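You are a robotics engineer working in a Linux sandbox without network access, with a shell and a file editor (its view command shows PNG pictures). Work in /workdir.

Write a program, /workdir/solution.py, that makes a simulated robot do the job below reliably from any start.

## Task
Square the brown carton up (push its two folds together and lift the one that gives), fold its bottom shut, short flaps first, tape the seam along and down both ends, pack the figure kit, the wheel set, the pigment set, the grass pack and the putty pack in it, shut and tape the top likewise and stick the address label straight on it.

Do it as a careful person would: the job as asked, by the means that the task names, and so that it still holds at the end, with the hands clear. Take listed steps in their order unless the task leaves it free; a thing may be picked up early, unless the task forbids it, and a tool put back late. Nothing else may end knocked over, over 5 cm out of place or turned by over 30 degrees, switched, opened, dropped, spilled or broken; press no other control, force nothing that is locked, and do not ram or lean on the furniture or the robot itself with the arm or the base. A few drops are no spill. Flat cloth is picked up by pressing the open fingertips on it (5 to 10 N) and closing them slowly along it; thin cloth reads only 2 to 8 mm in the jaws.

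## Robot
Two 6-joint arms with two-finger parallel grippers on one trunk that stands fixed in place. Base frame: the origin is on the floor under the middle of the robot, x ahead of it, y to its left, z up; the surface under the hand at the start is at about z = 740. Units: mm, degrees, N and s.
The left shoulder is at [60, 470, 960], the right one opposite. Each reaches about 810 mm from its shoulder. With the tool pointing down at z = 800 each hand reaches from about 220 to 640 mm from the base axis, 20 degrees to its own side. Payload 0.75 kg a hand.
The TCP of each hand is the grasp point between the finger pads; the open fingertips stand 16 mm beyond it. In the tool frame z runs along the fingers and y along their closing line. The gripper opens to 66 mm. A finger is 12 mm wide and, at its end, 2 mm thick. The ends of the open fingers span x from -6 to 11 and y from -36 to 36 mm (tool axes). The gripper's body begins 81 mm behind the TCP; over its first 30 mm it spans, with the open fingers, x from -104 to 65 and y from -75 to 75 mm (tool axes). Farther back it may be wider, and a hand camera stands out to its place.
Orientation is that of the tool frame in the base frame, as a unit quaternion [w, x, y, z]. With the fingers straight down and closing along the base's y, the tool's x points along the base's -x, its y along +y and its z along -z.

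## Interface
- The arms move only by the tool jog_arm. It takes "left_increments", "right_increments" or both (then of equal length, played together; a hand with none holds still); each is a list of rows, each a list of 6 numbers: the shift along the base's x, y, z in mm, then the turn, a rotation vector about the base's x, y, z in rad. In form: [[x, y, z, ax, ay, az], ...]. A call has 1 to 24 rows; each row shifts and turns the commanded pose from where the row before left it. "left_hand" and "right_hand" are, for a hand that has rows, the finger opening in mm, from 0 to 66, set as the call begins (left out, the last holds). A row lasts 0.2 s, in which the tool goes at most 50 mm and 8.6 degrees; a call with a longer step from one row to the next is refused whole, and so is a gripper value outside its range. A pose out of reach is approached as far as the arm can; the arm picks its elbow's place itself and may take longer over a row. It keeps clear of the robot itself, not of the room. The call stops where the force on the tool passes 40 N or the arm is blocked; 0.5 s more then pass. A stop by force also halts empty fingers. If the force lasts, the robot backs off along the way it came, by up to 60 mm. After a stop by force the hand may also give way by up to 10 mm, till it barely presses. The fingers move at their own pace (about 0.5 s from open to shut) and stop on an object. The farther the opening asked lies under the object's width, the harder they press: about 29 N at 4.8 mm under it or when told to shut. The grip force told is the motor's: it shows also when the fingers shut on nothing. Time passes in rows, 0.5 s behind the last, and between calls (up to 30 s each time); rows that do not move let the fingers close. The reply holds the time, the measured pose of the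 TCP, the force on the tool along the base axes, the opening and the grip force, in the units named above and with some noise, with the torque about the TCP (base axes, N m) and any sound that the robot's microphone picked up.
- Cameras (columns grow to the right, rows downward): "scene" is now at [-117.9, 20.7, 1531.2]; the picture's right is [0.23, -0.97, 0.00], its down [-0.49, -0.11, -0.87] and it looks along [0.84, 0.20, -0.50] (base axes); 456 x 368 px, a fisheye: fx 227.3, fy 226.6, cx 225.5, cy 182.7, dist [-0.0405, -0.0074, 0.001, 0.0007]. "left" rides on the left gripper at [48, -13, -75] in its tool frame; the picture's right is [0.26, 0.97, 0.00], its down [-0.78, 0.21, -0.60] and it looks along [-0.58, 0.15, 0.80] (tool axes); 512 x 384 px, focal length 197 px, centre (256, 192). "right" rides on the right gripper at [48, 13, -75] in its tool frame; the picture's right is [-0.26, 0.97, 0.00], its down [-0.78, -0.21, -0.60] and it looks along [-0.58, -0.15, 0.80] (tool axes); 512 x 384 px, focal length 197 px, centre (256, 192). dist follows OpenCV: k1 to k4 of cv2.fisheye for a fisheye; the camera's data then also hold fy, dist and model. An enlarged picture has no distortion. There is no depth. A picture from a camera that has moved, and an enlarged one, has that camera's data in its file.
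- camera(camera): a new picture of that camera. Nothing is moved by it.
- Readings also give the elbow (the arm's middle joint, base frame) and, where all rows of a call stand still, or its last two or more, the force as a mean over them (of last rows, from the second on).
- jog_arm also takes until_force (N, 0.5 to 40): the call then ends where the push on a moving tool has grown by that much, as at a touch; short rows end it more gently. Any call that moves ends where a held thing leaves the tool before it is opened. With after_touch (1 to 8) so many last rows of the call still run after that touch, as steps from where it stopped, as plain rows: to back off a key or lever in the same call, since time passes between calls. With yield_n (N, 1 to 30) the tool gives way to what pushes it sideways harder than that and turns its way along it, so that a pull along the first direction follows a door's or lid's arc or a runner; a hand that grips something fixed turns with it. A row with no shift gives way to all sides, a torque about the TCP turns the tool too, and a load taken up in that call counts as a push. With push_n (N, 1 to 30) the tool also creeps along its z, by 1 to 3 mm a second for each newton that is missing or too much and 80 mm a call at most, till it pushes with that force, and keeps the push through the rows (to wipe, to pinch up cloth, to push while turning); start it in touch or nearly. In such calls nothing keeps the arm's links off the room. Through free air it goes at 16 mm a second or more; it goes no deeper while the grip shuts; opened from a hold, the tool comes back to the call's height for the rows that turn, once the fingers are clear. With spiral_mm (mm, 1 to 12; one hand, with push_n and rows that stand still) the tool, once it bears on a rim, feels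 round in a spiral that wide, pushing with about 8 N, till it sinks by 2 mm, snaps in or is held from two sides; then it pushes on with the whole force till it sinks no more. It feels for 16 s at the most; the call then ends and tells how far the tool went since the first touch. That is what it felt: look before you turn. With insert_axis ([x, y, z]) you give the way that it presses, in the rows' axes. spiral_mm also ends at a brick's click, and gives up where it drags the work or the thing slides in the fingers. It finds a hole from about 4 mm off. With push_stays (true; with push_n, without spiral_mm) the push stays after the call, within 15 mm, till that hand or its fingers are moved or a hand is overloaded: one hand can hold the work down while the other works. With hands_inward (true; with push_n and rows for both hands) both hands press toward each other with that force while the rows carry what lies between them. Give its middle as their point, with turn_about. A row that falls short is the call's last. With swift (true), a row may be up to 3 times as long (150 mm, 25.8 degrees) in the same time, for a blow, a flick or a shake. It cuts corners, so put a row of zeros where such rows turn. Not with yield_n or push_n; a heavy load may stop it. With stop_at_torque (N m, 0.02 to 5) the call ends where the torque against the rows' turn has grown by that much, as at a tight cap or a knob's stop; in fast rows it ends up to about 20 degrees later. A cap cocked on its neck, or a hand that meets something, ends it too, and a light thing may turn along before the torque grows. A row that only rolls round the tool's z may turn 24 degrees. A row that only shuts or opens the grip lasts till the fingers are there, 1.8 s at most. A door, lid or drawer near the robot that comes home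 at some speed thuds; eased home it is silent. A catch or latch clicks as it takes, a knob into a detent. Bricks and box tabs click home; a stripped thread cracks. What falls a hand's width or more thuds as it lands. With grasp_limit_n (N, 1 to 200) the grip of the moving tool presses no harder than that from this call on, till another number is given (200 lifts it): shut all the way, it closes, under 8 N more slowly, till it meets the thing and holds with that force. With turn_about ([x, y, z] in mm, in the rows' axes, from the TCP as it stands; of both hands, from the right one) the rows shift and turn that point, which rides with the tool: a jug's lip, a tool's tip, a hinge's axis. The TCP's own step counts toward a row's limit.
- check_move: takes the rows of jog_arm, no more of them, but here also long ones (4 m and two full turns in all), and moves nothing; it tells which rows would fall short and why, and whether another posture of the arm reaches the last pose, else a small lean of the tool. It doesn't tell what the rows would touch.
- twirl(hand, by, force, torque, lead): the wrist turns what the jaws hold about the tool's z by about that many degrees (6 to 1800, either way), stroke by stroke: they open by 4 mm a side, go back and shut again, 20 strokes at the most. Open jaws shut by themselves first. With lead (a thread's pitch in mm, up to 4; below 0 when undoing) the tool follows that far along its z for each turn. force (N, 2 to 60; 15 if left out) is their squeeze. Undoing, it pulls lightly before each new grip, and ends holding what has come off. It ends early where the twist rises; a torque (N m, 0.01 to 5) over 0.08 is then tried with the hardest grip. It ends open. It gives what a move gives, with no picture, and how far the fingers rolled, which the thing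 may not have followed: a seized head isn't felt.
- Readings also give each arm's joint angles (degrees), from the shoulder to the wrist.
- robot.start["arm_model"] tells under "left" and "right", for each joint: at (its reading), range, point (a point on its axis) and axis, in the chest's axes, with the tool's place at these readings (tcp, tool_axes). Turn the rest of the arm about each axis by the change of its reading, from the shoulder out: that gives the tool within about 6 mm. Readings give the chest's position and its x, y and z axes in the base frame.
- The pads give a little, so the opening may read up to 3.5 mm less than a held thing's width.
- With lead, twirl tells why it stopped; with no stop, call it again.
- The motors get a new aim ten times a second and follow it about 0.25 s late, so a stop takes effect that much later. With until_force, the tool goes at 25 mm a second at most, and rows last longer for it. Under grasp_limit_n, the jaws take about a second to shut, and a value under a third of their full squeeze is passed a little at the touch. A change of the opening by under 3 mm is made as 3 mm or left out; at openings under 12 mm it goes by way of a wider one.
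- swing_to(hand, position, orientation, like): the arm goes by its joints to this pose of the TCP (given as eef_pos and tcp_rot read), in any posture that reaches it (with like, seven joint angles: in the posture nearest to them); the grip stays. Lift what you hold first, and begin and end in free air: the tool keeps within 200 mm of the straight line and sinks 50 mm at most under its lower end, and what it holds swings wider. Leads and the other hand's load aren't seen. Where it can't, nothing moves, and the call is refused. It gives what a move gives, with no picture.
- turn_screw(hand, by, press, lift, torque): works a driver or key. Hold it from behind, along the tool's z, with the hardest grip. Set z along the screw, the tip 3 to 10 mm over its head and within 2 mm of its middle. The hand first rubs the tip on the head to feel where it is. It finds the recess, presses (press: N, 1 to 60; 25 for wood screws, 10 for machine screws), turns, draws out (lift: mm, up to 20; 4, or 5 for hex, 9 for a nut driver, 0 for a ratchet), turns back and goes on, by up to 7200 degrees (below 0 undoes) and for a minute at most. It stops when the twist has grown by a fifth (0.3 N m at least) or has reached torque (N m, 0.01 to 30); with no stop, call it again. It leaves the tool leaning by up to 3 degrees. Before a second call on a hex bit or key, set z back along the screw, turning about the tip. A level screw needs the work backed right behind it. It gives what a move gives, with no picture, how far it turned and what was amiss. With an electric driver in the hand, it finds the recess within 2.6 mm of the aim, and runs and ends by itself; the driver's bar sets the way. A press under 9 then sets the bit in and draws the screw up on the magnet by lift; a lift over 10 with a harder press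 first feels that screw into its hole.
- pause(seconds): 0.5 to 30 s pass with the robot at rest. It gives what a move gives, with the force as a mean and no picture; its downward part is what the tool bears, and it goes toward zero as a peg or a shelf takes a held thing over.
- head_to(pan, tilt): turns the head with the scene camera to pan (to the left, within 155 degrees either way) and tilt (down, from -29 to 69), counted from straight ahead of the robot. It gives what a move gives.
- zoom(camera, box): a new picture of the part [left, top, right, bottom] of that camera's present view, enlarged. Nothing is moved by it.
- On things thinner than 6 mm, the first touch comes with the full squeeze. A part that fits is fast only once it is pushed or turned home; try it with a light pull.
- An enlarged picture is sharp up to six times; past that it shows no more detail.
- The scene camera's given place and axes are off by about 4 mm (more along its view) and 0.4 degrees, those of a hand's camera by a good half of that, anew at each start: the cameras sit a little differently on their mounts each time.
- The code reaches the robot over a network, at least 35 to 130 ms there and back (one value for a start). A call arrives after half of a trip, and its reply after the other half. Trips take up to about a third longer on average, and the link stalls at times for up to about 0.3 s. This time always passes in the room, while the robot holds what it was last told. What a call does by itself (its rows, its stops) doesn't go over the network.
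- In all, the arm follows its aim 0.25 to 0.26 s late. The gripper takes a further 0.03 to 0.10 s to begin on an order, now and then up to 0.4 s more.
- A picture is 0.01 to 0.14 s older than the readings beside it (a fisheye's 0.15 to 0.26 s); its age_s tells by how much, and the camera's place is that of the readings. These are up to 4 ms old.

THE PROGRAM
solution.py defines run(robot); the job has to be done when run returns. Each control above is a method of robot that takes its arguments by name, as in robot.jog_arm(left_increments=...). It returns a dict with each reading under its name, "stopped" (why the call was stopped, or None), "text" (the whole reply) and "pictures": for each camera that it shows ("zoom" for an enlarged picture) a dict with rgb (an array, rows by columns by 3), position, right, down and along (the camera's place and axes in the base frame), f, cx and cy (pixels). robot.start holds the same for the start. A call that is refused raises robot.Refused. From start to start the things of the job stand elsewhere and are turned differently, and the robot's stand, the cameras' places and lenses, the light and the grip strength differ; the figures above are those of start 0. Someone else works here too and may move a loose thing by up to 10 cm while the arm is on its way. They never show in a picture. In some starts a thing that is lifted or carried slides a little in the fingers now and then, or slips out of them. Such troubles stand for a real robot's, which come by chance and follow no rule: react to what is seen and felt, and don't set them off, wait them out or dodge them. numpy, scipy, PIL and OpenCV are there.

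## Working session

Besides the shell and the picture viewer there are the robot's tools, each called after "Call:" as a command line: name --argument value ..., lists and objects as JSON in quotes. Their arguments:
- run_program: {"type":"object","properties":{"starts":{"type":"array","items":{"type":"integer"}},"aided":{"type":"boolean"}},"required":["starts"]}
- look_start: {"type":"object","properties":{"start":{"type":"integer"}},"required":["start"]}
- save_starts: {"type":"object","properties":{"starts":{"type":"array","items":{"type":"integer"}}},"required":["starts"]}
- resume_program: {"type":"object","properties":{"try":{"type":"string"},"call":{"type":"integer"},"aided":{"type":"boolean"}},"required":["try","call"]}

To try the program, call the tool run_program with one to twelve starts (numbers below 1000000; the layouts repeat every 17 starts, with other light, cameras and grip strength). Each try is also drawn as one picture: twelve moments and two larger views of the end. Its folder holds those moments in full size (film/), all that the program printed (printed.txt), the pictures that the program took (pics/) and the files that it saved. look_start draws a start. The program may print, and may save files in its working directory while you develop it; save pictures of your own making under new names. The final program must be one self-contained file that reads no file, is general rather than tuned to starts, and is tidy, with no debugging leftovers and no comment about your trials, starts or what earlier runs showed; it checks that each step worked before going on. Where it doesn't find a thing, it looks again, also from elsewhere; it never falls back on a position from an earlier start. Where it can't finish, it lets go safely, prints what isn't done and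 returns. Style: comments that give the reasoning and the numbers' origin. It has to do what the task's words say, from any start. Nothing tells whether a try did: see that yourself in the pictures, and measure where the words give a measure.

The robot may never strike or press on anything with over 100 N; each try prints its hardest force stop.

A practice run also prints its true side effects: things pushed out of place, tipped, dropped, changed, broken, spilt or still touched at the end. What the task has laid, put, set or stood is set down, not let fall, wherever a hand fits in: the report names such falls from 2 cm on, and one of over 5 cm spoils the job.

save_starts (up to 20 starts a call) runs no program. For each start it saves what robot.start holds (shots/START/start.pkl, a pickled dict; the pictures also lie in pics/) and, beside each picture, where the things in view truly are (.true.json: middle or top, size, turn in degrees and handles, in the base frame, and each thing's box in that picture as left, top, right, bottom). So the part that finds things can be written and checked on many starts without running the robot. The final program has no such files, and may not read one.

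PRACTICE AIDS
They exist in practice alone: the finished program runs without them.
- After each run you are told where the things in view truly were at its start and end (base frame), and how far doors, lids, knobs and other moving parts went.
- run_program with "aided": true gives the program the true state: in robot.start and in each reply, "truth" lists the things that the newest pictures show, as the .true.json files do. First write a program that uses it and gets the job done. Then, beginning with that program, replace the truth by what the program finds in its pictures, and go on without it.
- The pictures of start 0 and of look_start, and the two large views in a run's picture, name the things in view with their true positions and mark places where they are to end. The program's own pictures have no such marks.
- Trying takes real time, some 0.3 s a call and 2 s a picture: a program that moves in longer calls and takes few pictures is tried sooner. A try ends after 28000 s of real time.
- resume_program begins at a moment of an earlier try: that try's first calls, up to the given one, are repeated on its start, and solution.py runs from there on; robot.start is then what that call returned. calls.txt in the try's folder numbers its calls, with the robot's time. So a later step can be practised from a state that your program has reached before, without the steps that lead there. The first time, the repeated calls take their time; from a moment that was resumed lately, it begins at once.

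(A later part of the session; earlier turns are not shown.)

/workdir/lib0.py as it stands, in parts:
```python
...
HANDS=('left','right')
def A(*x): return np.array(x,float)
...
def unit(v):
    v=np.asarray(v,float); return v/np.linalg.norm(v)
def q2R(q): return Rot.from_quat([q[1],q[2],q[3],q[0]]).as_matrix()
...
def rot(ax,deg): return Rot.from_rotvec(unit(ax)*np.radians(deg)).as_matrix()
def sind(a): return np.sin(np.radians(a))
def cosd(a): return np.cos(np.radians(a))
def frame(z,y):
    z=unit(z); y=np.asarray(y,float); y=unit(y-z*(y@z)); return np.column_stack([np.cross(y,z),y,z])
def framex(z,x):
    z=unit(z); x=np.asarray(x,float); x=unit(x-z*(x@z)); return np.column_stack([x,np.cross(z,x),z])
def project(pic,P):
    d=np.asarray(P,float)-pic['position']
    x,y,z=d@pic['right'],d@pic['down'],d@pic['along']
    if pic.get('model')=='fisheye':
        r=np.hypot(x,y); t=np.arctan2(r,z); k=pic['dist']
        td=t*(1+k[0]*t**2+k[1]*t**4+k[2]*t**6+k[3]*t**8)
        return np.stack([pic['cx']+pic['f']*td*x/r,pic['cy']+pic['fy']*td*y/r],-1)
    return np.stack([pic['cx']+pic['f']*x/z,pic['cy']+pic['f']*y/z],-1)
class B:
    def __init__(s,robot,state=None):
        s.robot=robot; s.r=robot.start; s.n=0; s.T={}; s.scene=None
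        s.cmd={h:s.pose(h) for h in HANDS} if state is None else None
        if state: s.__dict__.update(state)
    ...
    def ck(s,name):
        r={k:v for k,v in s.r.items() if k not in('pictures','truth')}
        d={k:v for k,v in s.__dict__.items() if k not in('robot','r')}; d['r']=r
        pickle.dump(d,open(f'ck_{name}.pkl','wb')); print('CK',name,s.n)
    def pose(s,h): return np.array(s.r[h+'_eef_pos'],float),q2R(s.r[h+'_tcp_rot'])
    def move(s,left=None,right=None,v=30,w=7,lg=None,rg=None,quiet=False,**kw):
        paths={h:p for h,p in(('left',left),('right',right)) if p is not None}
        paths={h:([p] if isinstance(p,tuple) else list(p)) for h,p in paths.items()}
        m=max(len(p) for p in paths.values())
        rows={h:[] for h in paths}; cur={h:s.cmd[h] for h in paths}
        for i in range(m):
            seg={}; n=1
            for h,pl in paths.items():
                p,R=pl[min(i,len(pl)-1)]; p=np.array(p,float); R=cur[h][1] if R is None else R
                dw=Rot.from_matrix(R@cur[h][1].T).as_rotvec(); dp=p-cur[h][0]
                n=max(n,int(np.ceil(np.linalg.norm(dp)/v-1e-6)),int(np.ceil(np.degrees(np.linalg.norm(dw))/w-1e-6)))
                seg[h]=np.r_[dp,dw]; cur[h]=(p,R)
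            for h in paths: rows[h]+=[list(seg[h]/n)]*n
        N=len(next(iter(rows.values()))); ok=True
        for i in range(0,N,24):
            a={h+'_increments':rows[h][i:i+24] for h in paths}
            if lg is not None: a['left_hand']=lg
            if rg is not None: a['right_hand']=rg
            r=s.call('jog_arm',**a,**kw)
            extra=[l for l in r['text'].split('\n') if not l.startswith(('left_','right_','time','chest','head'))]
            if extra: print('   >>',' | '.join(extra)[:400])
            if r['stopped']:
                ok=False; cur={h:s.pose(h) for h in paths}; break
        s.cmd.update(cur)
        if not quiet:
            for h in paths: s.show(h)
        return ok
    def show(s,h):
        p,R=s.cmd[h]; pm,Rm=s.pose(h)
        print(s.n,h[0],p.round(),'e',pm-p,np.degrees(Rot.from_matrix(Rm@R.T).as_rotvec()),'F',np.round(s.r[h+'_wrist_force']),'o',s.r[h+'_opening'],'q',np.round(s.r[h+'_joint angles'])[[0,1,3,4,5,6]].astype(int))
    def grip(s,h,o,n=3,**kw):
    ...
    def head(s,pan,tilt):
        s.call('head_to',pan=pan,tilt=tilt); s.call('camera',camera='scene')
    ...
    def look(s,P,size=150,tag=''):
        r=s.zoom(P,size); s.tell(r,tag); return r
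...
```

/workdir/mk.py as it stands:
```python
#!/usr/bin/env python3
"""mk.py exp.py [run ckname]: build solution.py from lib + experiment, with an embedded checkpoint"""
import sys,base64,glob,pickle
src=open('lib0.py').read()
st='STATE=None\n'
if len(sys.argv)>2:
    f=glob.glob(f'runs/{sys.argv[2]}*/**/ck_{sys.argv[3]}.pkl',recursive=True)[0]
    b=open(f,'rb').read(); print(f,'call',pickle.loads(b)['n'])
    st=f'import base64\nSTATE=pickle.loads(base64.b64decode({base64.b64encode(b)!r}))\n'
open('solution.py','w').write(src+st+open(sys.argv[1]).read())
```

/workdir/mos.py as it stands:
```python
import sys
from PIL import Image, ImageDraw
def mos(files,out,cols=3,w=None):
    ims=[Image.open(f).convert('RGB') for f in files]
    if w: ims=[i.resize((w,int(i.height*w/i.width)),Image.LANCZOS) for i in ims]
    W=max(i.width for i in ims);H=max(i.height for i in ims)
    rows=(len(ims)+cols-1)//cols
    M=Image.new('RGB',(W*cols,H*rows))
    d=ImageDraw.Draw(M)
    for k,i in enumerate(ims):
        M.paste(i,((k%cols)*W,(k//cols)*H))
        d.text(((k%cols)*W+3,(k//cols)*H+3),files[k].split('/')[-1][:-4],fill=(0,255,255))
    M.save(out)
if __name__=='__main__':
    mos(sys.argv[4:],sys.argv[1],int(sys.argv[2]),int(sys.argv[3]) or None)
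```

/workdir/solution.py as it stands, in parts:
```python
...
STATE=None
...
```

Call:
run_program --starts '[0]' --aided true

```text
start 0: the program ran to its end; ended at 31 s after 28 calls; force stops 0; side effects: show carton left is still touched; picture: runs/006_start0/film.png
truly, at the start (base frame, mm): brown carton middle [365.0, -65.0, 742.0], turned -90.0 degrees; figure kit middle [318.0, 117.0, 753.0], turned 177.0 degrees; brown carton inside top [325.0, -65.0, 818.0], turned -90.0 degrees; wheel set middle [320.0, 228.0, 755.0], turned 90.0 degrees; pigment set middle [486.0, 243.0, 757.0], turned -48.0 degrees; grass pack middle [476.0, 85.0, 752.0], turned -24.0 degrees; putty pack middle [620.0, 138.0, 754.0], turned 61.0 degrees; address label middle [580.0, -10.0, 815.0], turned -90.0 degrees; brown carton back bottom flap middle [281.0, -215.0, 751.0], turned to 0.0 degrees (shut 90.0, open 0.0); brown carton back wall middle [365.0, -215.0, 751.0], turned to 178.0 degrees (shut 90.0, open 0.0); brown carton front bottom flap middle [281.0, -65.0, 742.0], turned to 0.0 degrees (shut 90.0, open 0.0); brown carton left bottom flap middle [285.0, -30.0, 748.0], turned to 0.0 degrees (shut 90.0, open 0.0); brown carton left wall middle [365.0, -30.0, 748.0], turned to 2.0 degrees (shut 90.0, open 0.0); brown carton back top flap middle [449.0, -215.0, 751.0], turned to 0.0 degrees (shut 90.0, open 0.0); brown carton front top flap middle [449.0, -65.0, 742.0], turned to 0.0 degrees (shut 90.0, open 0.0); brown carton left top flap middle [445.0, -30.0, 748.0], turned to 0.0 degrees (shut 90.0, open 0.0)
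truly, at the end (base frame, mm): brown carton middle [365.0, -65.0, 742.0], turned -90.0 degrees; figure kit middle [318.0, 117.0, 753.0], turned 177.0 degrees; brown carton inside top [325.0, -65.0, 818.0], turned -90.0 degrees; wheel set middle [320.0, 228.0, 755.0], turned 90.0 degrees; pigment set middle [486.0, 243.0, 757.0], turned -48.0 degrees; grass pack middle [476.0, 85.0, 752.0], turned -24.0 degrees; putty pack middle [620.0, 138.0, 754.0], turned 61.0 degrees; address label middle [580.0, -10.0, 815.0], turned -90.0 degrees; brown carton left wall middle [365.0, -30.0, 748.0], turned to 2.0 degrees (shut 90.0, open 0.0); brown carton left top flap middle [445.0, -30.0, 748.0], turned to 0.0 degrees (shut 90.0, open 0.0); brown carton left bottom flap middle [285.0, -30.0, 748.0], turned to 0.0 degrees (shut 90.0, open 0.0); brown carton front top flap middle [449.0, -65.0, 742.0], turned to 0.0 degrees (shut 90.0, open 0.0); brown carton front bottom flap middle [281.0, -65.0, 742.0], turned to 0.0 degrees (shut 90.0, open 0.0); brown carton back bottom flap middle [281.0, -215.0, 751.0], turned to 0.0 degrees (shut 90.0, open 0.0); brown carton back wall middle [365.0, -215.0, 751.0], turned to 178.0 degrees (shut 90.0, open 0.0); label feeder middle [606.0, -10.0, 777.0], turned -90.0 degrees
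truly, parts that move: brown carton back bottom flap turns from 90 (shut) to 0 (open) degrees: 0 at the start, 0 to 0 on the way, 0 at the end; brown carton back wall turns from 90 (shut) to 0 (open) degrees: 178 at the start, 178 to 178 on the way, 178 at the end; brown carton front bottom flap turns from 90 (shut) to 0 (open) degrees: 0 at the start, 0 to 0 on the way, 0 at the end; brown carton left bottom flap turns from 90 (shut) to 0 (open) degrees: 0 at the start, 0 to 0 on the way, 0 at the end; brown carton left wall turns from 90 (shut) to 0 (open) degrees: 2 at the start, 2 to 2 on the way, 2 at the end; brown carton back top flap turns from 90 (shut) to 0 (open) degrees: 0 at the start, 0 to 0 on the way, 0 at the end; brown carton front top flap turns from 90 (shut) to 0 (open) degrees: 0 at the start, 0 to 0 on the way, 0 at the end; brown carton left top flap turns from 90 (shut) to 0 (open) degrees: 0 at the start, 0 to 0 on the way, 0 at the end
.4 235.2 142.4] [ 57.9 -18.7  69.7] F [ 0. -0.  4.] o 66.0 q [  29   39   96 -112  -91   -4]
18 T  C[365.0, -65.0, 742.0] yaw-90.0 tilt0 bBf=0 btf=0 bw=178 fBf=0 ftf=0 lBf=0 ltf=0 lw=2
CK a 18
   >> left joints allow a turn about the tool's z of: [110.0, -230.0] | right joints allow a turn about the tool's z of: [170.0, -170.0]
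19 l [365.  58. 750.] e [1.8 9.7 7.7] [-0.   1.7  1.3] F [-13.  17.  16.] o 65.1 q [ 47  40  94  26  35 -61]
19 r [ 365. -343.  749.] e [-57.6 233.  139.9] [ 57.9 -18.1  69.9] F [-7. -6.  4.] o 66.0 q [  30   40   96 -111  -91   -3]
20 T  C[365.0, -65.0, 742.0] yaw-90.0 tilt0 bBf=0 bw=178 fBf=0 ftf=0 lBf=0 ltf=0 lw=2 rBf=-0
   >> left joints allow a turn about the tool's z of: [110.0, -230.0] | right joints allow a turn about the tool's z of: [170.0, -170.0]
21 l [365.  48. 750.] e [ 7.7 13.9  7.7] [0.  1.8 2.2] F [-11.  20.  18.] o 65.1 q [ 47  41  91  24  36 -59]
21 r [ 365. -333.  749.] e [-57.  232.8 139. ] [ 57.8 -18.   70. ] F [-8. -6.  4.] o 66.0 q [  31   41   94 -110  -90   -2]
22 T  C[365.0, -65.0, 742.0] yaw-90.0 tilt0 bBf=0 bw=178 fBf=0 ftf=0 lBf=0 ltf=0 lw=2 rBf=-0
   >> left joints allow a turn about the tool's z of: [110.0, -230.0] | right joints allow a turn about the tool's z of: [170.0, -170.0]
23 l [365.  43. 750.] e [10.4 15.2  7.5] [-0.   1.6  2.4] F [-12.  20.  17.] o 65.1 q [ 47  42  90  24  36 -58]
23 r [ 365. -328.  749.] e [-57.8 232.8 139.3] [ 57.7 -18.1  69.9] F [-8. -6.  3.] o 66.0 q [  32   41   94 -110  -90   -2]
24 T  C[365.0, -65.0, 742.0] yaw-90.0 tilt0 bBf=0 bw=178 fBf=0 ftf=0 lBf=0 ltf=0 lw=2 rBf=-0
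   >> left joints allow a turn about the tool's z of: [110.0, -230.0] | right joints allow a turn about the tool's z of: [170.0, -170.0]
25 l [365.  38. 750.] e [12.7 16.7  7.7] [-0.   1.6  2.7] F [-9. 20. 15.] o 65.4 q [ 47  42  89  24  37 -57]
25 r [ 365. -323.  749.] e [-57.2 232.5 138.8] [ 57.7 -18.1  69.9] F [-7. -6.  4.] o 66.0 q [  32   41   93 -110  -90   -1]
26 T  C[365.0, -65.0, 742.0] yaw-90.0 tilt0 bBf=0 bw=178 fBf=0 ftf=0 lBf=0 ltf=0 lw=2
   >> left joints allow a turn about the tool's z of: [110.0, -230.0] | right joints allow a turn about the tool's z of: [170.0, -170.0]
27 l [365.  33. 750.] e [14.4 18.1  7.6] [-0.   1.5  2.7] F [-10.  18.  15.] o 65.7 q [ 48  43  88  23  37 -57]
27 r [ 365. -318.  749.] e [-56.7 232.8 138.7] [ 57.7 -18.1  69.9] F [-8. -7.  4.] o 66.0 q [  33   42   92 -109  -90   -1]
28 T  C[365.0, -65.0, 742.0] yaw-90.0 tilt0 bBf=0 bw=178 fBf=0 ftf=0 lBf=0 ltf=0 lw=2
```

```bash
cd /workdir; head -32 runs/006_start0/printed.txt | cut -c1-480; P=runs/006_start0/pics; python3 mos.py v/a.png 3 0 $(ls $P/*zoom.png | sed -n '1,4p;9p')
```

```text
   >> left joints allow a turn about the tool's z of: [190.0, -160.0]
3 l [ 320.  400. 1050.] e [1.  0.  3.1] [-0.6  0.3  0.3] F [ 8. -2.  4.] o 66.0 q [ 15 -17 109   1  88  15]
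   >> right hand out of reach, approached as far as the arm can: row 18 (row 18: joint 4 at its end (1 is at the shoulder); short by 4.0 mm and 6.0 degrees) | right joints allow a turn about the tool's z of: [30.0, -320.0]
4 r [ 300.  -30. 1080.] e [  1.4 -19.8  -4.6] [ -5.9  20.2 -18.1] F [2. 0. 5.] o 66.0 q [  60   -6  125 -176   15  146]
   >> right hand out of reach, approached as far as the arm can: row 11 (row 11: joint 4 at its end (1 is at the shoulder); short by 2.0 mm and 4.0 degrees) | right joints allow a turn about the tool's z of: [90.0, -250.0]
6 r [ 300.  -30. 1080.] e [  0.9 -18.6  -4.2] [ 24.6  30.7 -13.7] F [1. 2. 5.] o 66.0 q [  62    4  132 -175   57   77]
   >> right hand out of reach, approached as far as the arm can: row 12 (row 12: joint 4 at its end (1 is at the shoulder); short by 2.0 mm and 4.0 degrees) | right joints allow a turn about the tool's z of: [20.0, -320.0]
   >> right hand out of reach, approached as far as the arm can: row 1 (row 1: joint 4 at its end (1 is at the shoulder); short by 2.0 mm and 4.0 degrees) | right joints allow a turn about the tool's z of: [20.0, -330.0]
9 r [ 300.  -30. 1080.] e [ -3.3 -18.2 -19.3] [-38.8 -52.5  -3.8] F [ 1.  0. -7.] o 0.0 q [  61   -6  124 -175   10  154]
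   >> right hand out of reach, approached as far as the arm can: row 3 (row 3: joint 4 at its end (1 is at the shoulder); short by 7.0 mm and 3.0 degrees) | right joints allow a turn about the tool's z of: [20.0, -330.0]
11 r [ 365. -345.  900.] e [-54.3 239.2 134.5] [ 18.3 -56.8  70.4] F [ 6.  7. -1.] o 66.0 q [  55  -11  124 -175  -11  153]
   >> left joints allow a turn about the tool's z of: [120.0, -230.0] | right joints allow a turn about the tool's z of: [160.0, -180.0]
12 l [365.  68. 855.] e [-4.4  6.2  1.3] [ 0.4  1.8 -0.2] F [-7.  9.  1.] o 66.0 q [ 47  28  93  20  48 -55]
12 r [ 365. -353.  854.] e [-54.7 234.7 138.9] [ 57.6 -18.5  68.8] F [-8. -4.  1.] o 66.0 q [  29   27   95 -110  -96   10]
   >> left joints allow a turn about the tool's z of: [110.0, -230.0] | right joints allow a turn about the tool's z of: [170.0, -170.0]
13 l [365.  68. 775.] e [-0.5  2.   5.2] [-0.2  1.1 -0.4] F [ 2. -2.  3.] o 66.0 q [ 47  37  95  24  37 -61]
13 r [ 365. -353.  774.] e [-53.5 235.3 144. ] [ 58.  -19.   69.8] F [3. 2. 3.] o 66.0 q [  29   36   96 -112  -92   -1]
   >> left joints allow a turn about the tool's z of: [110.0, -230.0] | right joints allow a turn about the tool's z of: [170.0, -170.0]
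14 l [365.  68. 765.] e [-1.3  2.2  4.6] [-0.   1.2 -0.5] F [1. 0. 4.] o 66.0 q [ 47  38  95  25  36 -62]
14 r [ 365. -353.  764.] e [-53.9 235.5 142.9] [ 57.9 -18.6  69.7] F [-0. -1.  4.] o 66.0 q [  29   37   96 -112  -92   -2]
   >> left joints allow a turn about the tool's z of: [110.0, -240.0] | right joints allow a turn about the tool's z of: [170.0, -170.0]
15 l [365.  68. 760.] e [-1.3  2.3  4.8] [-0.2  1.2 -0.5] F [ 2. -1.  4.] o 66.0 q [ 47  38  95  26  35 -63]
15 r [ 365. -353.  759.] e [-53.9 235.2 142. ] [ 58.  -18.8  69.8] F [-0. -1.  4.] o 66.0 q [  29   38   96 -112  -92   -3]
   >> left joints allow a turn about the tool's z of: [110.0, -240.0] | right joints allow a turn about the tool's z of: [170.0, -170.0]
16 l [365.  68. 755.] e [-1.7  2.9  4.5] [ 0.   1.3 -0.3] F [-0.  1.  4.] o 66.0 q [ 47  39  95  26  35 -63]
16 r [ 365. -353.  754.] e [-54.1 235.3 142.4] [ 57.9 -18.7  69.7] F [-0. -1.  4.] o 66.0 q [  29   39   96 -112  -91   -3]
   >> left joints allow a turn about the tool's z of: [110.0, -240.0] | right joints allow a turn about the tool's z of: [170.0, -170.0]
17 l [365.  68. 750.] e [-1.5  2.8  7.5] [-0.2  1.3 -0.2] F [-2.  5. 10.] o 65.4 q [ 47  39  95  26  35 -63]
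17 r [ 365. -353.  749.] e [-54.4 235.2 142.4] [ 57.9 -18.7  69.7] F [ 0. -0.  4.] o 66.0 q [  29   39   96 -112  -91   -4]
18 T  C[365.0, -65.0, 742.0] yaw-90.0 tilt0 bBf=0 btf=0 bw=178 fBf=0 ftf=0 lBf=0 ltf=0 lw=2
CK a 18
   >> left joints allow a turn about the tool's z of: [110.0, -230.0] | right joints allow a turn about the tool's z of: [170.0, -170.0]
```

View /workdir/v/a.png

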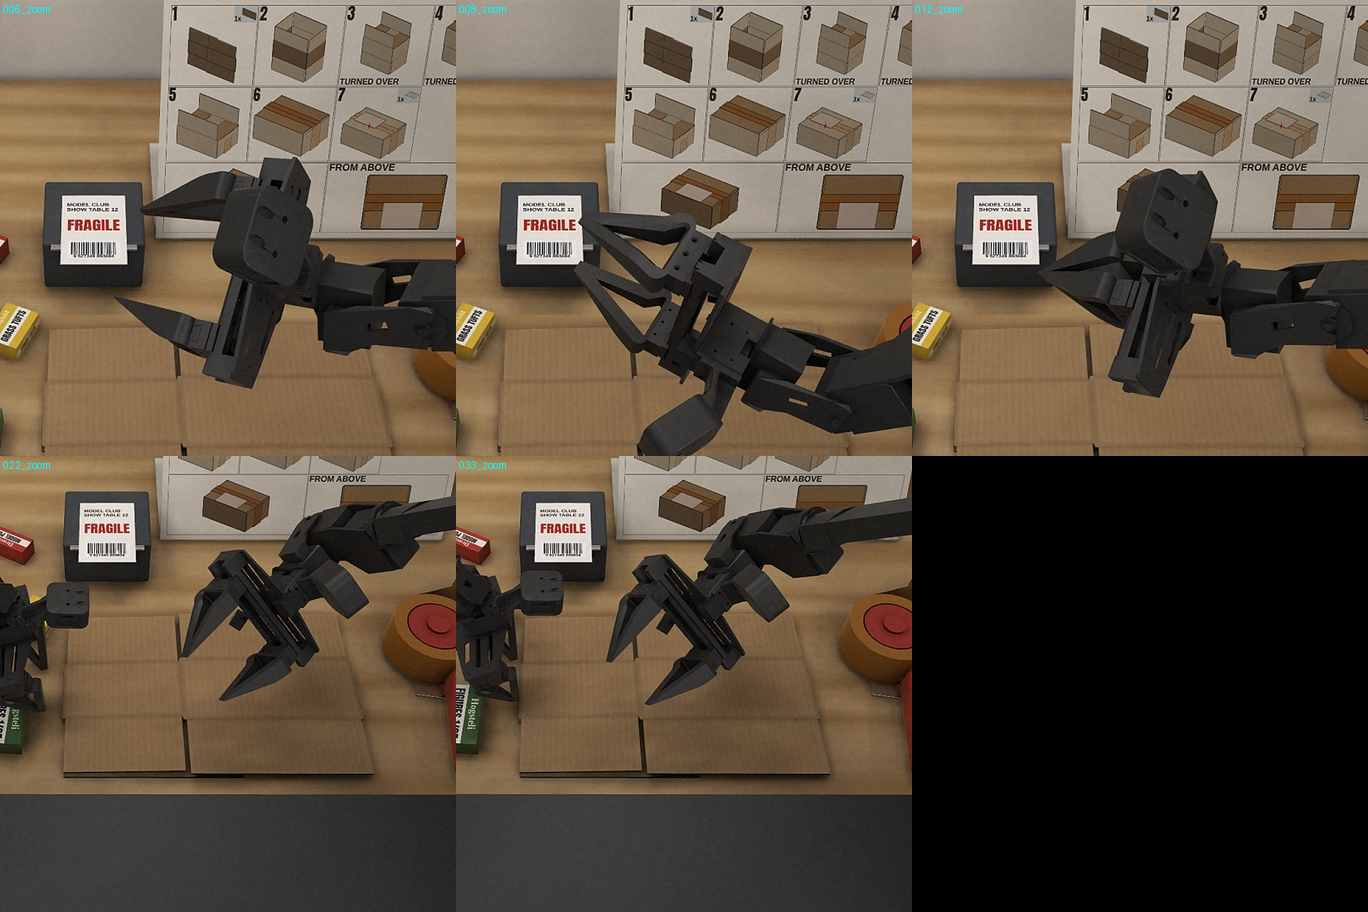

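```bash
cd /workdir; python3 - <<'E'
s=open('lib0.py').read()
kin='''
SG={'left':-1,'right':1}
L1,L2,L3,BEND=305.9,300.0,200.0,11.27
QLO=A(-175,-104,2,-175,-105,-175); QHI=A(175,70,178,175,126,175)
R0=np.column_stack([-Z,Y,X])
def shoulder(h): return A(60,-470*SG[h],960)
def rx(a): c,s=cosd(a),sind(a); return np.array([[1,0,0],[0,c,-s],[0,s,c]])
def ry(a): c,s=cosd(a),sind(a); return np.array([[c,0,s],[0,1,0],[-s,0,c]])
def rz(a): c,s=cosd(a),sind(a); return np.array([[c,-s,0],[s,c,0],[0,0,1]])
def fk(h,q,links=False):
    g=SG[h]; B=rz(g*q[0]); e=shoulder(h)+B@A(sind(q[1]+BEND),0,cosd(q[1]+BEND))*L1
    F=B@ry(q[1]+q[2]-90); w=e+F[:,0]*L2
    R=F@rx(g*q[3])@ry(q[4])@rx(g*q[5])@R0
    return (w+L3*R[:,2],R,e,w) if links else (w+L3*R[:,2],R)
def ik_all(h,p,R):
    g=SG[h]; d=p-L3*R[:,2]-shoulder(h); r=np.hypot(d[0],d[1]); D=np.linalg.norm(d)
    if not 60<D<L1+L2-1: return []
    q1=np.degrees(np.arctan2(d[1],d[0])); el=np.degrees(np.arctan2(d[2],r))
    a=np.degrees(np.arccos((L1**2+D*D-L2**2)/(2*L1*D))); c=np.degrees(np.arccos((L2**2+D*D-L1**2)/(2*L2*D)))
    q2=90-el-a-BEND; pitch=c-el; M=(rz(q1)@ry(pitch)).T@R@R0.T
    q5=np.degrees(np.arccos(np.clip(M[0,0],-1,1))); q4=np.degrees(np.arctan2(M[1,0],-M[2,0])); q6=np.degrees(np.arctan2(M[0,1],M[0,2]))
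    wrap=lambda a:(a+180)%360-180
    return [A(g*q1,q2,pitch+90-q2,g*wrap(q4+k),s*q5,g*wrap(q6+k)) for k,s in((0,1),(180,-1))]
def margin(q): return min((q-QLO).min(),(QHI-q).min())
def ik(h,p,R,near=None):
    S=ik_all(h,np.asarray(p,float),R)
    if not S: return None
    if near is None: return S[0]
    return min(S,key=lambda q:np.abs(q-near).sum())
'''
s=s.replace('def project(',kin+'def project(')
s=s.replace("s.cmd={h:s.pose(h) for h in HANDS} if state is None else None","s.cmd={h:s.pose(h) for h in HANDS} if state is None else None; s.log=[]")
s=s.replace("""            extra=[l for l in r['text'].split('\\n') if not l.startswith(('left_','right_','time','chest','head'))]""","""            extra=[l for l in r['text'].split('\\n') if not l.startswith(('left_','right_','time','chest','head')) and 'joints allow' not in l]
            if 'out of reach' in r['text']: raise RuntimeError(r['text'][:300])""")
s=s.replace("""        s.cmd.update(cur)
""","""        s.cmd.update(cur)
        for h in paths: s.log.append((h,ik(h,*s.cmd[h],s.q(h)),s.q(h),ok))
""")
s=s.replace("""    def show(s,h):""","""    def q(s,h): return np.array(s.r[h+'_joint angles'],float)[[0,1,3,4,5,6]]
    def jpath(s,h,p,R,flip=0,n=12):
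        q0=ik(h,*s.cmd[h],s.q(h)); q1=ik_all(h,np.asarray(p,float),R)[flip]
        if margin(q1)<1: raise RuntimeError(f'limit {h} {q1}')
        return [fk(h,q0+(q1-q0)*t) for t in np.linspace(0,1,n+1)[1:]]
    def jmove(s,left=None,right=None,**kw):
        return s.move(left=left and s.jpath('left',*left),right=right and s.jpath('right',*right),v=45,w=8,**kw)
    def servo(s,left=None,right=None,n=2,**kw):
        for i in range(n):
            t={}
            for h,g in(('left',left),('right',right)):
                if g is None: continue
                pm,Rm=s.pose(h); p,R=s.cmd[h]; t[h]=(p+g[0]-pm,g[1]@Rm.T@R)
            s.move(**t,quiet=i<n-1,**kw)
    def show(s,h):""")
s=s.replace("print(s.n,h[0],p.round(),'e',pm-p,","print(s.n,h[0],pm.round(1),'e',pm-p,")
open('lib0.py','w').write(s)
E
cat > t.py <<'E'
exec(open('lib0.py').read())
for s in (0,5,9):
    d=pickle.load(open(f'shots/{s}/start.pkl','rb'))
    for h in HANDS:
        q=np.array(d[h+'_joint angles'])[[0,1,3,4,5,6]]; p,R=fk(h,q)
        print(p-d[h+'_eef_pos'],np.degrees(Rot.from_matrix(R@q2R(d[h+'_tcp_rot']).T).as_rotvec()),ik(h,p,R)-q)
E
python3 t.py
cat > e1.py <<'E'
def run(robot):
    b=B(robot,STATE)
    b.head(-10,58)
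    c=A(365,-65,740)
    RL=framex(A(0,-sind(10),-cosd(10)),Y); RR=framex(A(0,sind(25),-cosd(25)),-Y)
    def tip(p,R): return (p-16*R[:,2],R)
    b.jmove(left=tip(c+A(0,124,150),RL),right=tip(c+A(0,-276,150),RR),lg=30,rg=40)
    b.move(left=tip(c+A(0,124,20),RL),right=tip(c+A(0,-276,20),RR),v=20)
    b.servo(left=tip(c+A(0,124,15),RL),right=tip(c+A(0,-276,15),RR),v=10)
    for h in HANDS:
        b.move(**{h:(b.cmd[h][0]-30*Z,None)},v=3,until_force=4)
    b.look(c+A(0,-75,30),130)
    b.ck('a')
    for i in range(6):
        b.move(left=(b.cmd['left'][0]-6*Y,None),right=(b.cmd['right'][0]+6*Y,None),v=3)
        if i>1: b.look(c+A(0,-75,30),130)
    b.ck('b')
E
python3 mk.py e1.py
```

```text
[ 0.5 -0.1  0.2] [-0.1 -0.   0. ] [-0.  0.  0. -0. -0. -0.]
[-0.2  0.1 -0.9] [-0.1  0.2 -0. ] [ 0.  0.  0.  0.  0. -0.]
[ 0.   0.1 -0.4] [ 0.   0.1 -0. ] [ 0.  0. -0.  0. -0. -0.]
[ 0.3  0.2 -0.6] [-0.  -0.   0.1] [ 0. -0. -0.  0.  0. -0.]
[-0.  -0.6 -0.4] [ 0.   0.1 -0.1] [-0.  0.  0. -0. -0. -0.]
[-0.3 -0.  -0.6] [-0.1 -0.   0.1] [ 0.  0. -0.  0.  0.  0.]
```

Call:
run_program --starts '[0]' --aided true

```text
start 0: the program ran to its end; ended at 20 s after 19 calls; force stops 0; side effects: show carton is still touched; show carton back is still touched; show carton left is still touched; picture: runs/007_start0/film.png
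truly, at the start (base frame, mm): brown carton middle [365.0, -65.0, 742.0], turned -90.0 degrees; figure kit middle [318.0, 117.0, 753.0], turned 177.0 degrees; brown carton inside top [325.0, -65.0, 818.0], turned -90.0 degrees; wheel set middle [320.0, 228.0, 755.0], turned 90.0 degrees; pigment set middle [486.0, 243.0, 757.0], turned -48.0 degrees; grass pack middle [476.0, 85.0, 752.0], turned -24.0 degrees; putty pack middle [620.0, 138.0, 754.0], turned 61.0 degrees; address label middle [580.0, -10.0, 815.0], turned -90.0 degrees; brown carton back bottom flap middle [281.0, -215.0, 751.0], turned to 0.0 degrees (shut 90.0, open 0.0); brown carton back wall middle [365.0, -215.0, 751.0], turned to 178.0 degrees (shut 90.0, open 0.0); brown carton front bottom flap middle [281.0, -65.0, 742.0], turned to 0.0 degrees (shut 90.0, open 0.0); brown carton left bottom flap middle [285.0, -30.0, 748.0], turned to 0.0 degrees (shut 90.0, open 0.0); brown carton left wall middle [365.0, -30.0, 748.0], turned to 2.0 degrees (shut 90.0, open 0.0); brown carton back top flap middle [449.0, -215.0, 751.0], turned to 0.0 degrees (shut 90.0, open 0.0); brown carton front top flap middle [449.0, -65.0, 742.0], turned to 0.0 degrees (shut 90.0, open 0.0); brown carton left top flap middle [445.0, -30.0, 748.0], turned to 0.0 degrees (shut 90.0, open 0.0)
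truly, at the end (base frame, mm): brown carton middle [372.0, -67.0, 742.0], turned -90.0 degrees; figure kit middle [318.0, 117.0, 753.0], turned 177.0 degrees; brown carton inside top [332.0, -67.0, 818.0], turned -90.0 degrees; wheel set middle [320.0, 228.0, 755.0], turned 90.0 degrees; pigment set middle [486.0, 243.0, 757.0], turned -48.0 degrees; grass pack middle [476.0, 85.0, 752.0], turned -24.0 degrees; putty pack middle [620.0, 138.0, 754.0], turned 61.0 degrees; address label middle [580.0, -10.0, 815.0], turned -90.0 degrees; brown carton left wall middle [372.0, -32.0, 748.0], turned to 2.0 degrees (shut 90.0, open 0.0); brown carton right wall middle [371.0, -252.0, 744.0], turned to 2.0 degrees (shut 90.0, open 0.0); brown carton left top flap middle [452.0, -33.0, 748.0], turned to 0.0 degrees (shut 90.0, open 0.0); red tape gun middle [394.0, -433.0, 769.0], turned -10.0 degrees; brown carton right bottom flap middle [291.0, -252.0, 744.0], turned to -0.0 degrees (shut 90.0, open 0.0); brown carton left bottom flap middle [292.0, -32.0, 748.0], turned to 0.0 degrees (shut 90.0, open 0.0); brown carton back wall middle [371.0, -217.0, 751.0], turned to 178.0 degrees (shut 90.0, open 0.0); brown carton right top flap middle [451.0, -253.0, 744.0], turned to -0.0 degrees (shut 90.0, open 0.0)
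truly, parts that move: brown carton back bottom flap turns from 90 (shut) to 0 (open) degrees: 0 at the start, 0 to 0 on the way, 0 at the end; brown carton back wall turns from 90 (shut) to 0 (open) degrees: 178 at the start, 178 to 178 on the way, 178 at the end; brown carton front bottom flap turns from 90 (shut) to 0 (open) degrees: 0 at the start, 0 to 0 on the way, 0 at the end; brown carton left bottom flap turns from 90 (shut) to 0 (open) degrees: 0 at the start, 0 to 0 on the way, 0 at the end; brown carton left wall turns from 90 (shut) to 0 (open) degrees: 2 at the start, 2 to 2 on the way, 2 at the end; brown carton back top flap turns from 90 (shut) to 0 (open) degrees: 0 at the start, 0 to 0 on the way, 0 at the end; brown carton front top flap turns from 90 (shut) to 0 (open) degrees: 0 at the start, 0 to 0 on the way, 0 at the end; brown carton left top flap turns from 90 (shut) to 0 (open) degrees: 0 at the start, 0 to 0 on the way, 0 at the end
d by as much as was asked; the commanded pose now lies on the row's line, as far along as the tool got
7 l [366.1  63.5 756.3] e [0. 0. 0.] [0. 0. 0.] F [ 2. -1.  2.] o 29.4 q [ 51  43  86   9  44 -45]
   >> stopped in row 3 (right hand): the force on the tool changed by as much as was asked; the commanded pose now lies on the row's line, as far along as the tool got
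8 r [ 364.4 -346.9  767.4] e [0. 0. 0.] [0. 0. 0.] F [-2.  1. -2.] o 40.0 q [   7   22  130   48   34 -126]
9 T  C[365.0, -65.0, 742.0] yaw-90.0 tilt0 bBf=0 bw=178 ftf=0 gun[394.0, -433.0, 769.0] -10.0 0 lBf=0 ltf=0 lw=2 rBf=-0
CK a 9
10 l [366.6  59.4 758.8] e [0.5 1.9 2.5] [-0.2 -0.1 -0.1] F [-8. 11.  3.] o 30.1 q [ 51  43  85   9  44 -45]
10 r [ 362.7 -343.1  767.4] e [-1.7 -2.2  0. ] [-0.   0.6 -0.5] F [-3. -1.  1.] o 40.0 q [   8   22  130   48   34 -124]
11 l [366.4  53.  758.6] e [0.3 1.5 2.3] [-0.2 -0.1 -0.2] F [-8. 10.  2.] o 30.1 q [ 51  44  84   8  45 -44]
11 r [ 361.9 -337.5  767.3] e [-2.5 -2.6 -0.1] [-0.   0.7 -0.7] F [-3. -2.  1.] o 40.0 q [   9   22  130   49   34 -124]
12 l [366.5  47.7 758.2] e [0.4 2.2 1.9] [-0.2 -0.1 -0.1] F [-8. 12.  3.] o 30.1 q [ 52  44  82   8  46 -44]
12 r [ 362.  -331.8  768. ] e [-2.4 -2.9  0.6] [-0.1  0.6 -0.7] F [-4. -2.  2.] o 40.0 q [  10   22  130   49   34 -123]
13 T  C[365.0, -65.0, 742.0] yaw-90.0 tilt0 bBf=0 bw=178 ftf=0 gun[394.0, -433.0, 769.0] -10.0 0 lBf=0 ltf=0 lw=2 rBf=-0
14 l [368.7  46.1 756.9] e [2.6 6.6 0.6] [ 0.2  0.1 -0. ] F [-9. 15.  5.] o 30.1 q [ 52  45  81   8  47 -43]
14 r [ 364.9 -332.   768.1] e [ 0.5 -9.1  0.7] [-0.3  0.5 -1.8] F [-6. -6.  4.] o 40.0 q [  10   22  130   49   33 -122]
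15 T  C[367.0, -66.0, 742.0] yaw-89.0 tilt0 bBf=0 bw=178 fBf=0 ftf=0 gun[394.0, -433.0, 769.0] -10.0 0 lBf=0 ltf=0 lw=2
16 l [372.3  45.6 756.7] e [ 6.2 12.1  0.4] [ 0.8  0.2 -0.1] F [-12.  21.   9.] o 30.4 q [ 52  46  80   7  48 -43]
16 r [ 367.1 -332.   768.1] e [  2.7 -15.1   0.7] [-0.5 -0.  -2.1] F [ -7. -10.   9.] o 39.7 q [  10   22  130   49   33 -122]
17 T  C[369.0, -67.0, 742.0] yaw-90.0 tilt0 bBf=0 bw=178 ftf=0 gun[394.0, -433.0, 769.0] -10.0 0 lBf=0 ltf=0 lw=2 rBf=-0
18 l [376.6  45.1 756.6] e [10.5 17.6  0.3] [ 1.2  0.1 -0.2] F [-13.  25.  12.] o 30.7 q [ 51  46  78   7  49 -43]
18 r [ 369.2 -332.1  767.9] e [  4.8 -21.2   0.5] [-0.6 -0.5 -1.9] F [-10. -16.   8.] o 39.7 q [  10   22  130   49   32 -122]
19 T  C[372.0, -67.0, 742.0] yaw-90.0 tilt0 bBf=0 bw=178 ftf=0 gun[394.0, -433.0, 769.0] -10.0 0 lBf=0 ltf=0 lw=2 rBf=-0
CK b 19
```

```bash
cd /workdir; cat > e2.py <<'E'
def run(robot):
    b=B(robot,STATE)
    c=A(372,-67,740)
    RL=b.cmd['left'][1]; RR=b.cmd['right'][1]
    def tip(p,R): return (p-16*R[:,2],R)
    p0=b.cmd['right'][0]
    def arc(t,pre): return (p0+A(0,150*(1-cosd(t))-pre,150*sind(t)),RR)
    b.move(right=[arc(t,0) for t in(5,10,15)],v=6)
    b.look(c+A(0,-75,60),150)
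    b.move(right=[arc(t,(t-15)/2) for t in(20,25,30,35)],left=(b.cmd['left'][0]+8*Y,None),v=8)
    b.look(c+A(0,-75,60),150)
    b.ck('a')
    RL=framex(A(0,-sind(45),-cosd(45)),Y)
    b.move(left=tip(c+A(0,112,25),RL),v=8,w=4)
    b.move(right=[arc(t,12) for t in range(40,70,5)],v=8)
    b.look(c+A(0,-75,60),150)
    b.ck('b')
    RR2=framex(A(0,sind(55),-cosd(55)),-Y)
    b.move(right=tip(c+A(0,-112,130),RR2),v=8,w=4)
    b.look(c+A(0,-75,60),150)
    b.ck('c')
    b.move(right=tip(c+A(0,-240,130),RR2),v=8,w=4)
    b.look(c+A(0,-75,60),150)
E
python3 mk.py e2.py 007 b
```

```text
runs/007_start0/ck_b.pkl call 19
```

Call:
resume_program --try "007_start0" --call 19 --aided true

```text
start 0: the program ran to its end; ended at 36 s after 11 calls; force stops 0; side effects: none; picture: runs/008_start0/film.png
truly, at the start (base frame, mm): brown carton middle [365.0, -65.0, 742.0], turned -90.0 degrees; figure kit middle [318.0, 117.0, 753.0], turned 177.0 degrees; brown carton inside top [325.0, -65.0, 818.0], turned -90.0 degrees; wheel set middle [320.0, 228.0, 755.0], turned 90.0 degrees; pigment set middle [486.0, 243.0, 757.0], turned -48.0 degrees; grass pack middle [476.0, 85.0, 752.0], turned -24.0 degrees; putty pack middle [620.0, 138.0, 754.0], turned 61.0 degrees; address label middle [580.0, -10.0, 815.0], turned -90.0 degrees; brown carton back bottom flap middle [281.0, -215.0, 751.0], turned to 0.0 degrees (shut 90.0, open 0.0); brown carton back wall middle [365.0, -215.0, 751.0], turned to 178.0 degrees (shut 90.0, open 0.0); brown carton front bottom flap middle [281.0, -65.0, 742.0], turned to 0.0 degrees (shut 90.0, open 0.0); brown carton left bottom flap middle [285.0, -30.0, 748.0], turned to 0.0 degrees (shut 90.0, open 0.0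); brown carton left wall middle [365.0, -30.0, 748.0], turned to 2.0 degrees (shut 90.0, open 0.0); brown carton back top flap middle [449.0, -215.0, 751.0], turned to 0.0 degrees (shut 90.0, open 0.0); brown carton front top flap middle [449.0, -65.0, 742.0], turned to 0.0 degrees (shut 90.0, open 0.0); brown carton left top flap middle [445.0, -30.0, 748.0], turned to 0.0 degrees (shut 90.0, open 0.0)
truly, at the end (base frame, mm): brown carton middle [368.0, -84.0, 742.0], turned -89.0 degrees; figure kit middle [318.0, 117.0, 753.0], turned 177.0 degrees; brown carton inside top [329.0, -84.0, 818.0], turned -89.0 degrees; wheel set middle [320.0, 228.0, 755.0], turned 90.0 degrees; pigment set middle [486.0, 243.0, 757.0], turned -48.0 degrees; grass pack middle [476.0, 85.0, 752.0], turned -24.0 degrees; putty pack middle [620.0, 138.0, 754.0], turned 61.0 degrees; address label middle [580.0, -10.0, 815.0], turned -90.0 degrees; brown carton left wall middle [368.0, -48.0, 748.0], turned to 2.0 degrees (shut 90.0, open 0.0); brown carton left top flap middle [447.0, -47.0, 748.0], turned to 0.0 degrees (shut 90.0, open 0.0); brown carton left bottom flap middle [288.0, -50.0, 748.0], turned to 0.0 degrees (shut 90.0, open 0.0); brown carton back wall middle [371.0, -233.0, 751.0], turned to 178.0 degrees (shut 90.0, open 0.0); red tape gun middle [394.0, -433.0, 769.0], turned -10.0 degrees; brown carton front top flap middle [452.0, -82.0, 742.0], turned to 0.0 degrees (shut 90.0, open 0.0); brown carton back bottom flap middle [287.0, -235.0, 751.0], turned to 0.0 degrees (shut 90.0, open 0.0); brown carton back top flap middle [455.0, -232.0, 751.0], turned to 0.0 degrees (shut 90.0, open 0.0)
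truly, parts that move: brown carton back bottom flap turns from 90 (shut) to 0 (open) degrees: 0 at the start, 0 to 0 on the way, 0 at the end; brown carton back wall turns from 90 (shut) to 0 (open) degrees: 178 at the start, 178 to 178 on the way, 178 at the end; brown carton front bottom flap turns from 90 (shut) to 0 (open) degrees: 0 at the start, 0 to 0 on the way, 0 at the end; brown carton left bottom flap turns from 90 (shut) to 0 (open) degrees: 0 at the start, 0 to 0 on the way, 0 at the end; brown carton left wall turns from 90 (shut) to 0 (open) degrees: 2 at the start, 2 to 2 on the way, 2 at the end; brown carton back top flap turns from 90 (shut) to 0 (open) degrees: 0 at the start, 0 to 0 on the way, 0 at the end; brown carton front top flap turns from 90 (shut) to 0 (open) degrees: 0 at the start, 0 to 0 on the way, 0 at the end; brown carton left top flap turns from 90 (shut) to 0 (open) degrees: 0 at the start, 0 to 0 on the way, 0 at the end
20 r [ 361.5 -309.1  800.7] e [-2.9 -3.3 -5.5] [-0.4  1.1 -1. ] F [-1. -0. -9.] o 40.0 q [  14   17  129   43   37 -110]
21 T  C[368.0, -83.0, 742.0] yaw-89.0 tilt0 bBf=0 btf=0 bw=178 ftf=0 gun[394.0, -433.0, 769.0] -10.0 0 lBf=0 ltf=0 lw=2
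22 l [365.6  30.8 756.3] e [-0.5 -4.7  0. ] [-0.4 -0.3 -0.8] F [  9. -13.  -0.] o 30.1 q [ 53  46  78   8  47 -42]
22 r [ 362.9 -296.9  847.2] e [-1.5 -3.1 -6.2] [-0.6  1.1 -1.1] F [-0. -0. -7.] o 40.0 q [  16   10  126   36   44 -100]
23 T  C[368.0, -84.0, 742.0] yaw-89.0 tilt0 bBf=0 btf=0 bw=178 fBf=0 ftf=0 lBf=0 ltf=0 lw=2
CK a 23
24 l [372.7  55.2 769.2] e [ 0.7 -1.1 -7.1] [0.5 0.3 0.3] F [ 7. -7. -8.] o 30.1 q [  41   40  104   84   32 -122]
25 r [ 363.  -240.3  895.5] e [-1.4 -4.  -7.8] [-0.9  1.2 -0.8] F [-0. -0. -7.] o 40.0 q [ 26   7 118  30  49 -83]
26 T  C[368.0, -84.0, 742.0] yaw-89.0 tilt0 bBf=0 btf=0 bw=178 fBf=0 ftf=0 lBf=0 ltf=0 lw=2
CK b 26
27 r [ 375.9 -192.5  882.2] e [ 3.9 -0.4  3. ] [-0.8 -0.5 -0.9] F [0. 1. 4.] o 40.0 q [  20   17  124   79   50 -130]
28 T  C[368.0, -84.0, 742.0] yaw-89.0 tilt0 bBf=0 btf=0 bw=178 fBf=0 ftf=0 lBf=0 ltf=0 lw=2
CK c 28
29 r [ 375.9 -320.5  876.9] e [ 3.9 -0.4 -2.3] [-0.4  0.9 -1. ] F [ 6.  1. -4.] o 40.0 q [  -2   15  128   66   63 -137]
30 T  C[368.0, -84.0, 742.0] yaw-89.0 tilt0 bBf=0 btf=0 bw=178 ftf=0 gun[394.0, -433.0, 769.0] -10.0 0 lBf=0 ltf=0 lw=2
```

```bash
cd /workdir; cat > e3.py <<'E'
def run(robot):
    b=B(robot,STATE)
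    rng=np.random.default_rng(0)
    def rnd(h):
        while True:
            p=A(rng.uniform(230,480),-SG[h]*rng.uniform(150,380),rng.uniform(920,1050))
            if h=='right': p[1]=max(p[1],-330)
            z=unit(A(rng.uniform(-.3,.8),SG[h]*rng.uniform(-.3,.8),-1)); R=rot(z,rng.uniform(-60,60))@frame(z,Y)
            q=ik(h,p,R)
            if q is not None and margin(q)>12 and q[4]>25 and q[2]>25: return p,R
    out=[]
    for i in range(10):
        b.jmove(left=rnd('left'),right=rnd('right'),quiet=True)
        for h in HANDS: out.append((h,b.cmd[h],b.pose(h),b.q(h),b.r[h+'_wrist_force'],b.r[h+'_ft_torque']))
        for k in range(7):
            if k%2==0: d={h:unit(rng.normal(size=3))*rng.choice([5,12,25]) for h in HANDS}; w={h:rot(rng.normal(size=3),rng.uniform(0,4)) for h in HANDS}
            b.move(**{h:(b.cmd[h][0]+d[h],w[h]@b.cmd[h][1]) for h in HANDS},v=rng.choice([5,15]),quiet=True)
            for h in HANDS: out.append((h,b.cmd[h],b.pose(h),b.q(h),b.r[h+'_wrist_force'],b.r[h+'_ft_torque']))
    pickle.dump(out,open('fric.pkl','wb'))
E
python3 mk.py e3.py
```

```text
(no output)
```

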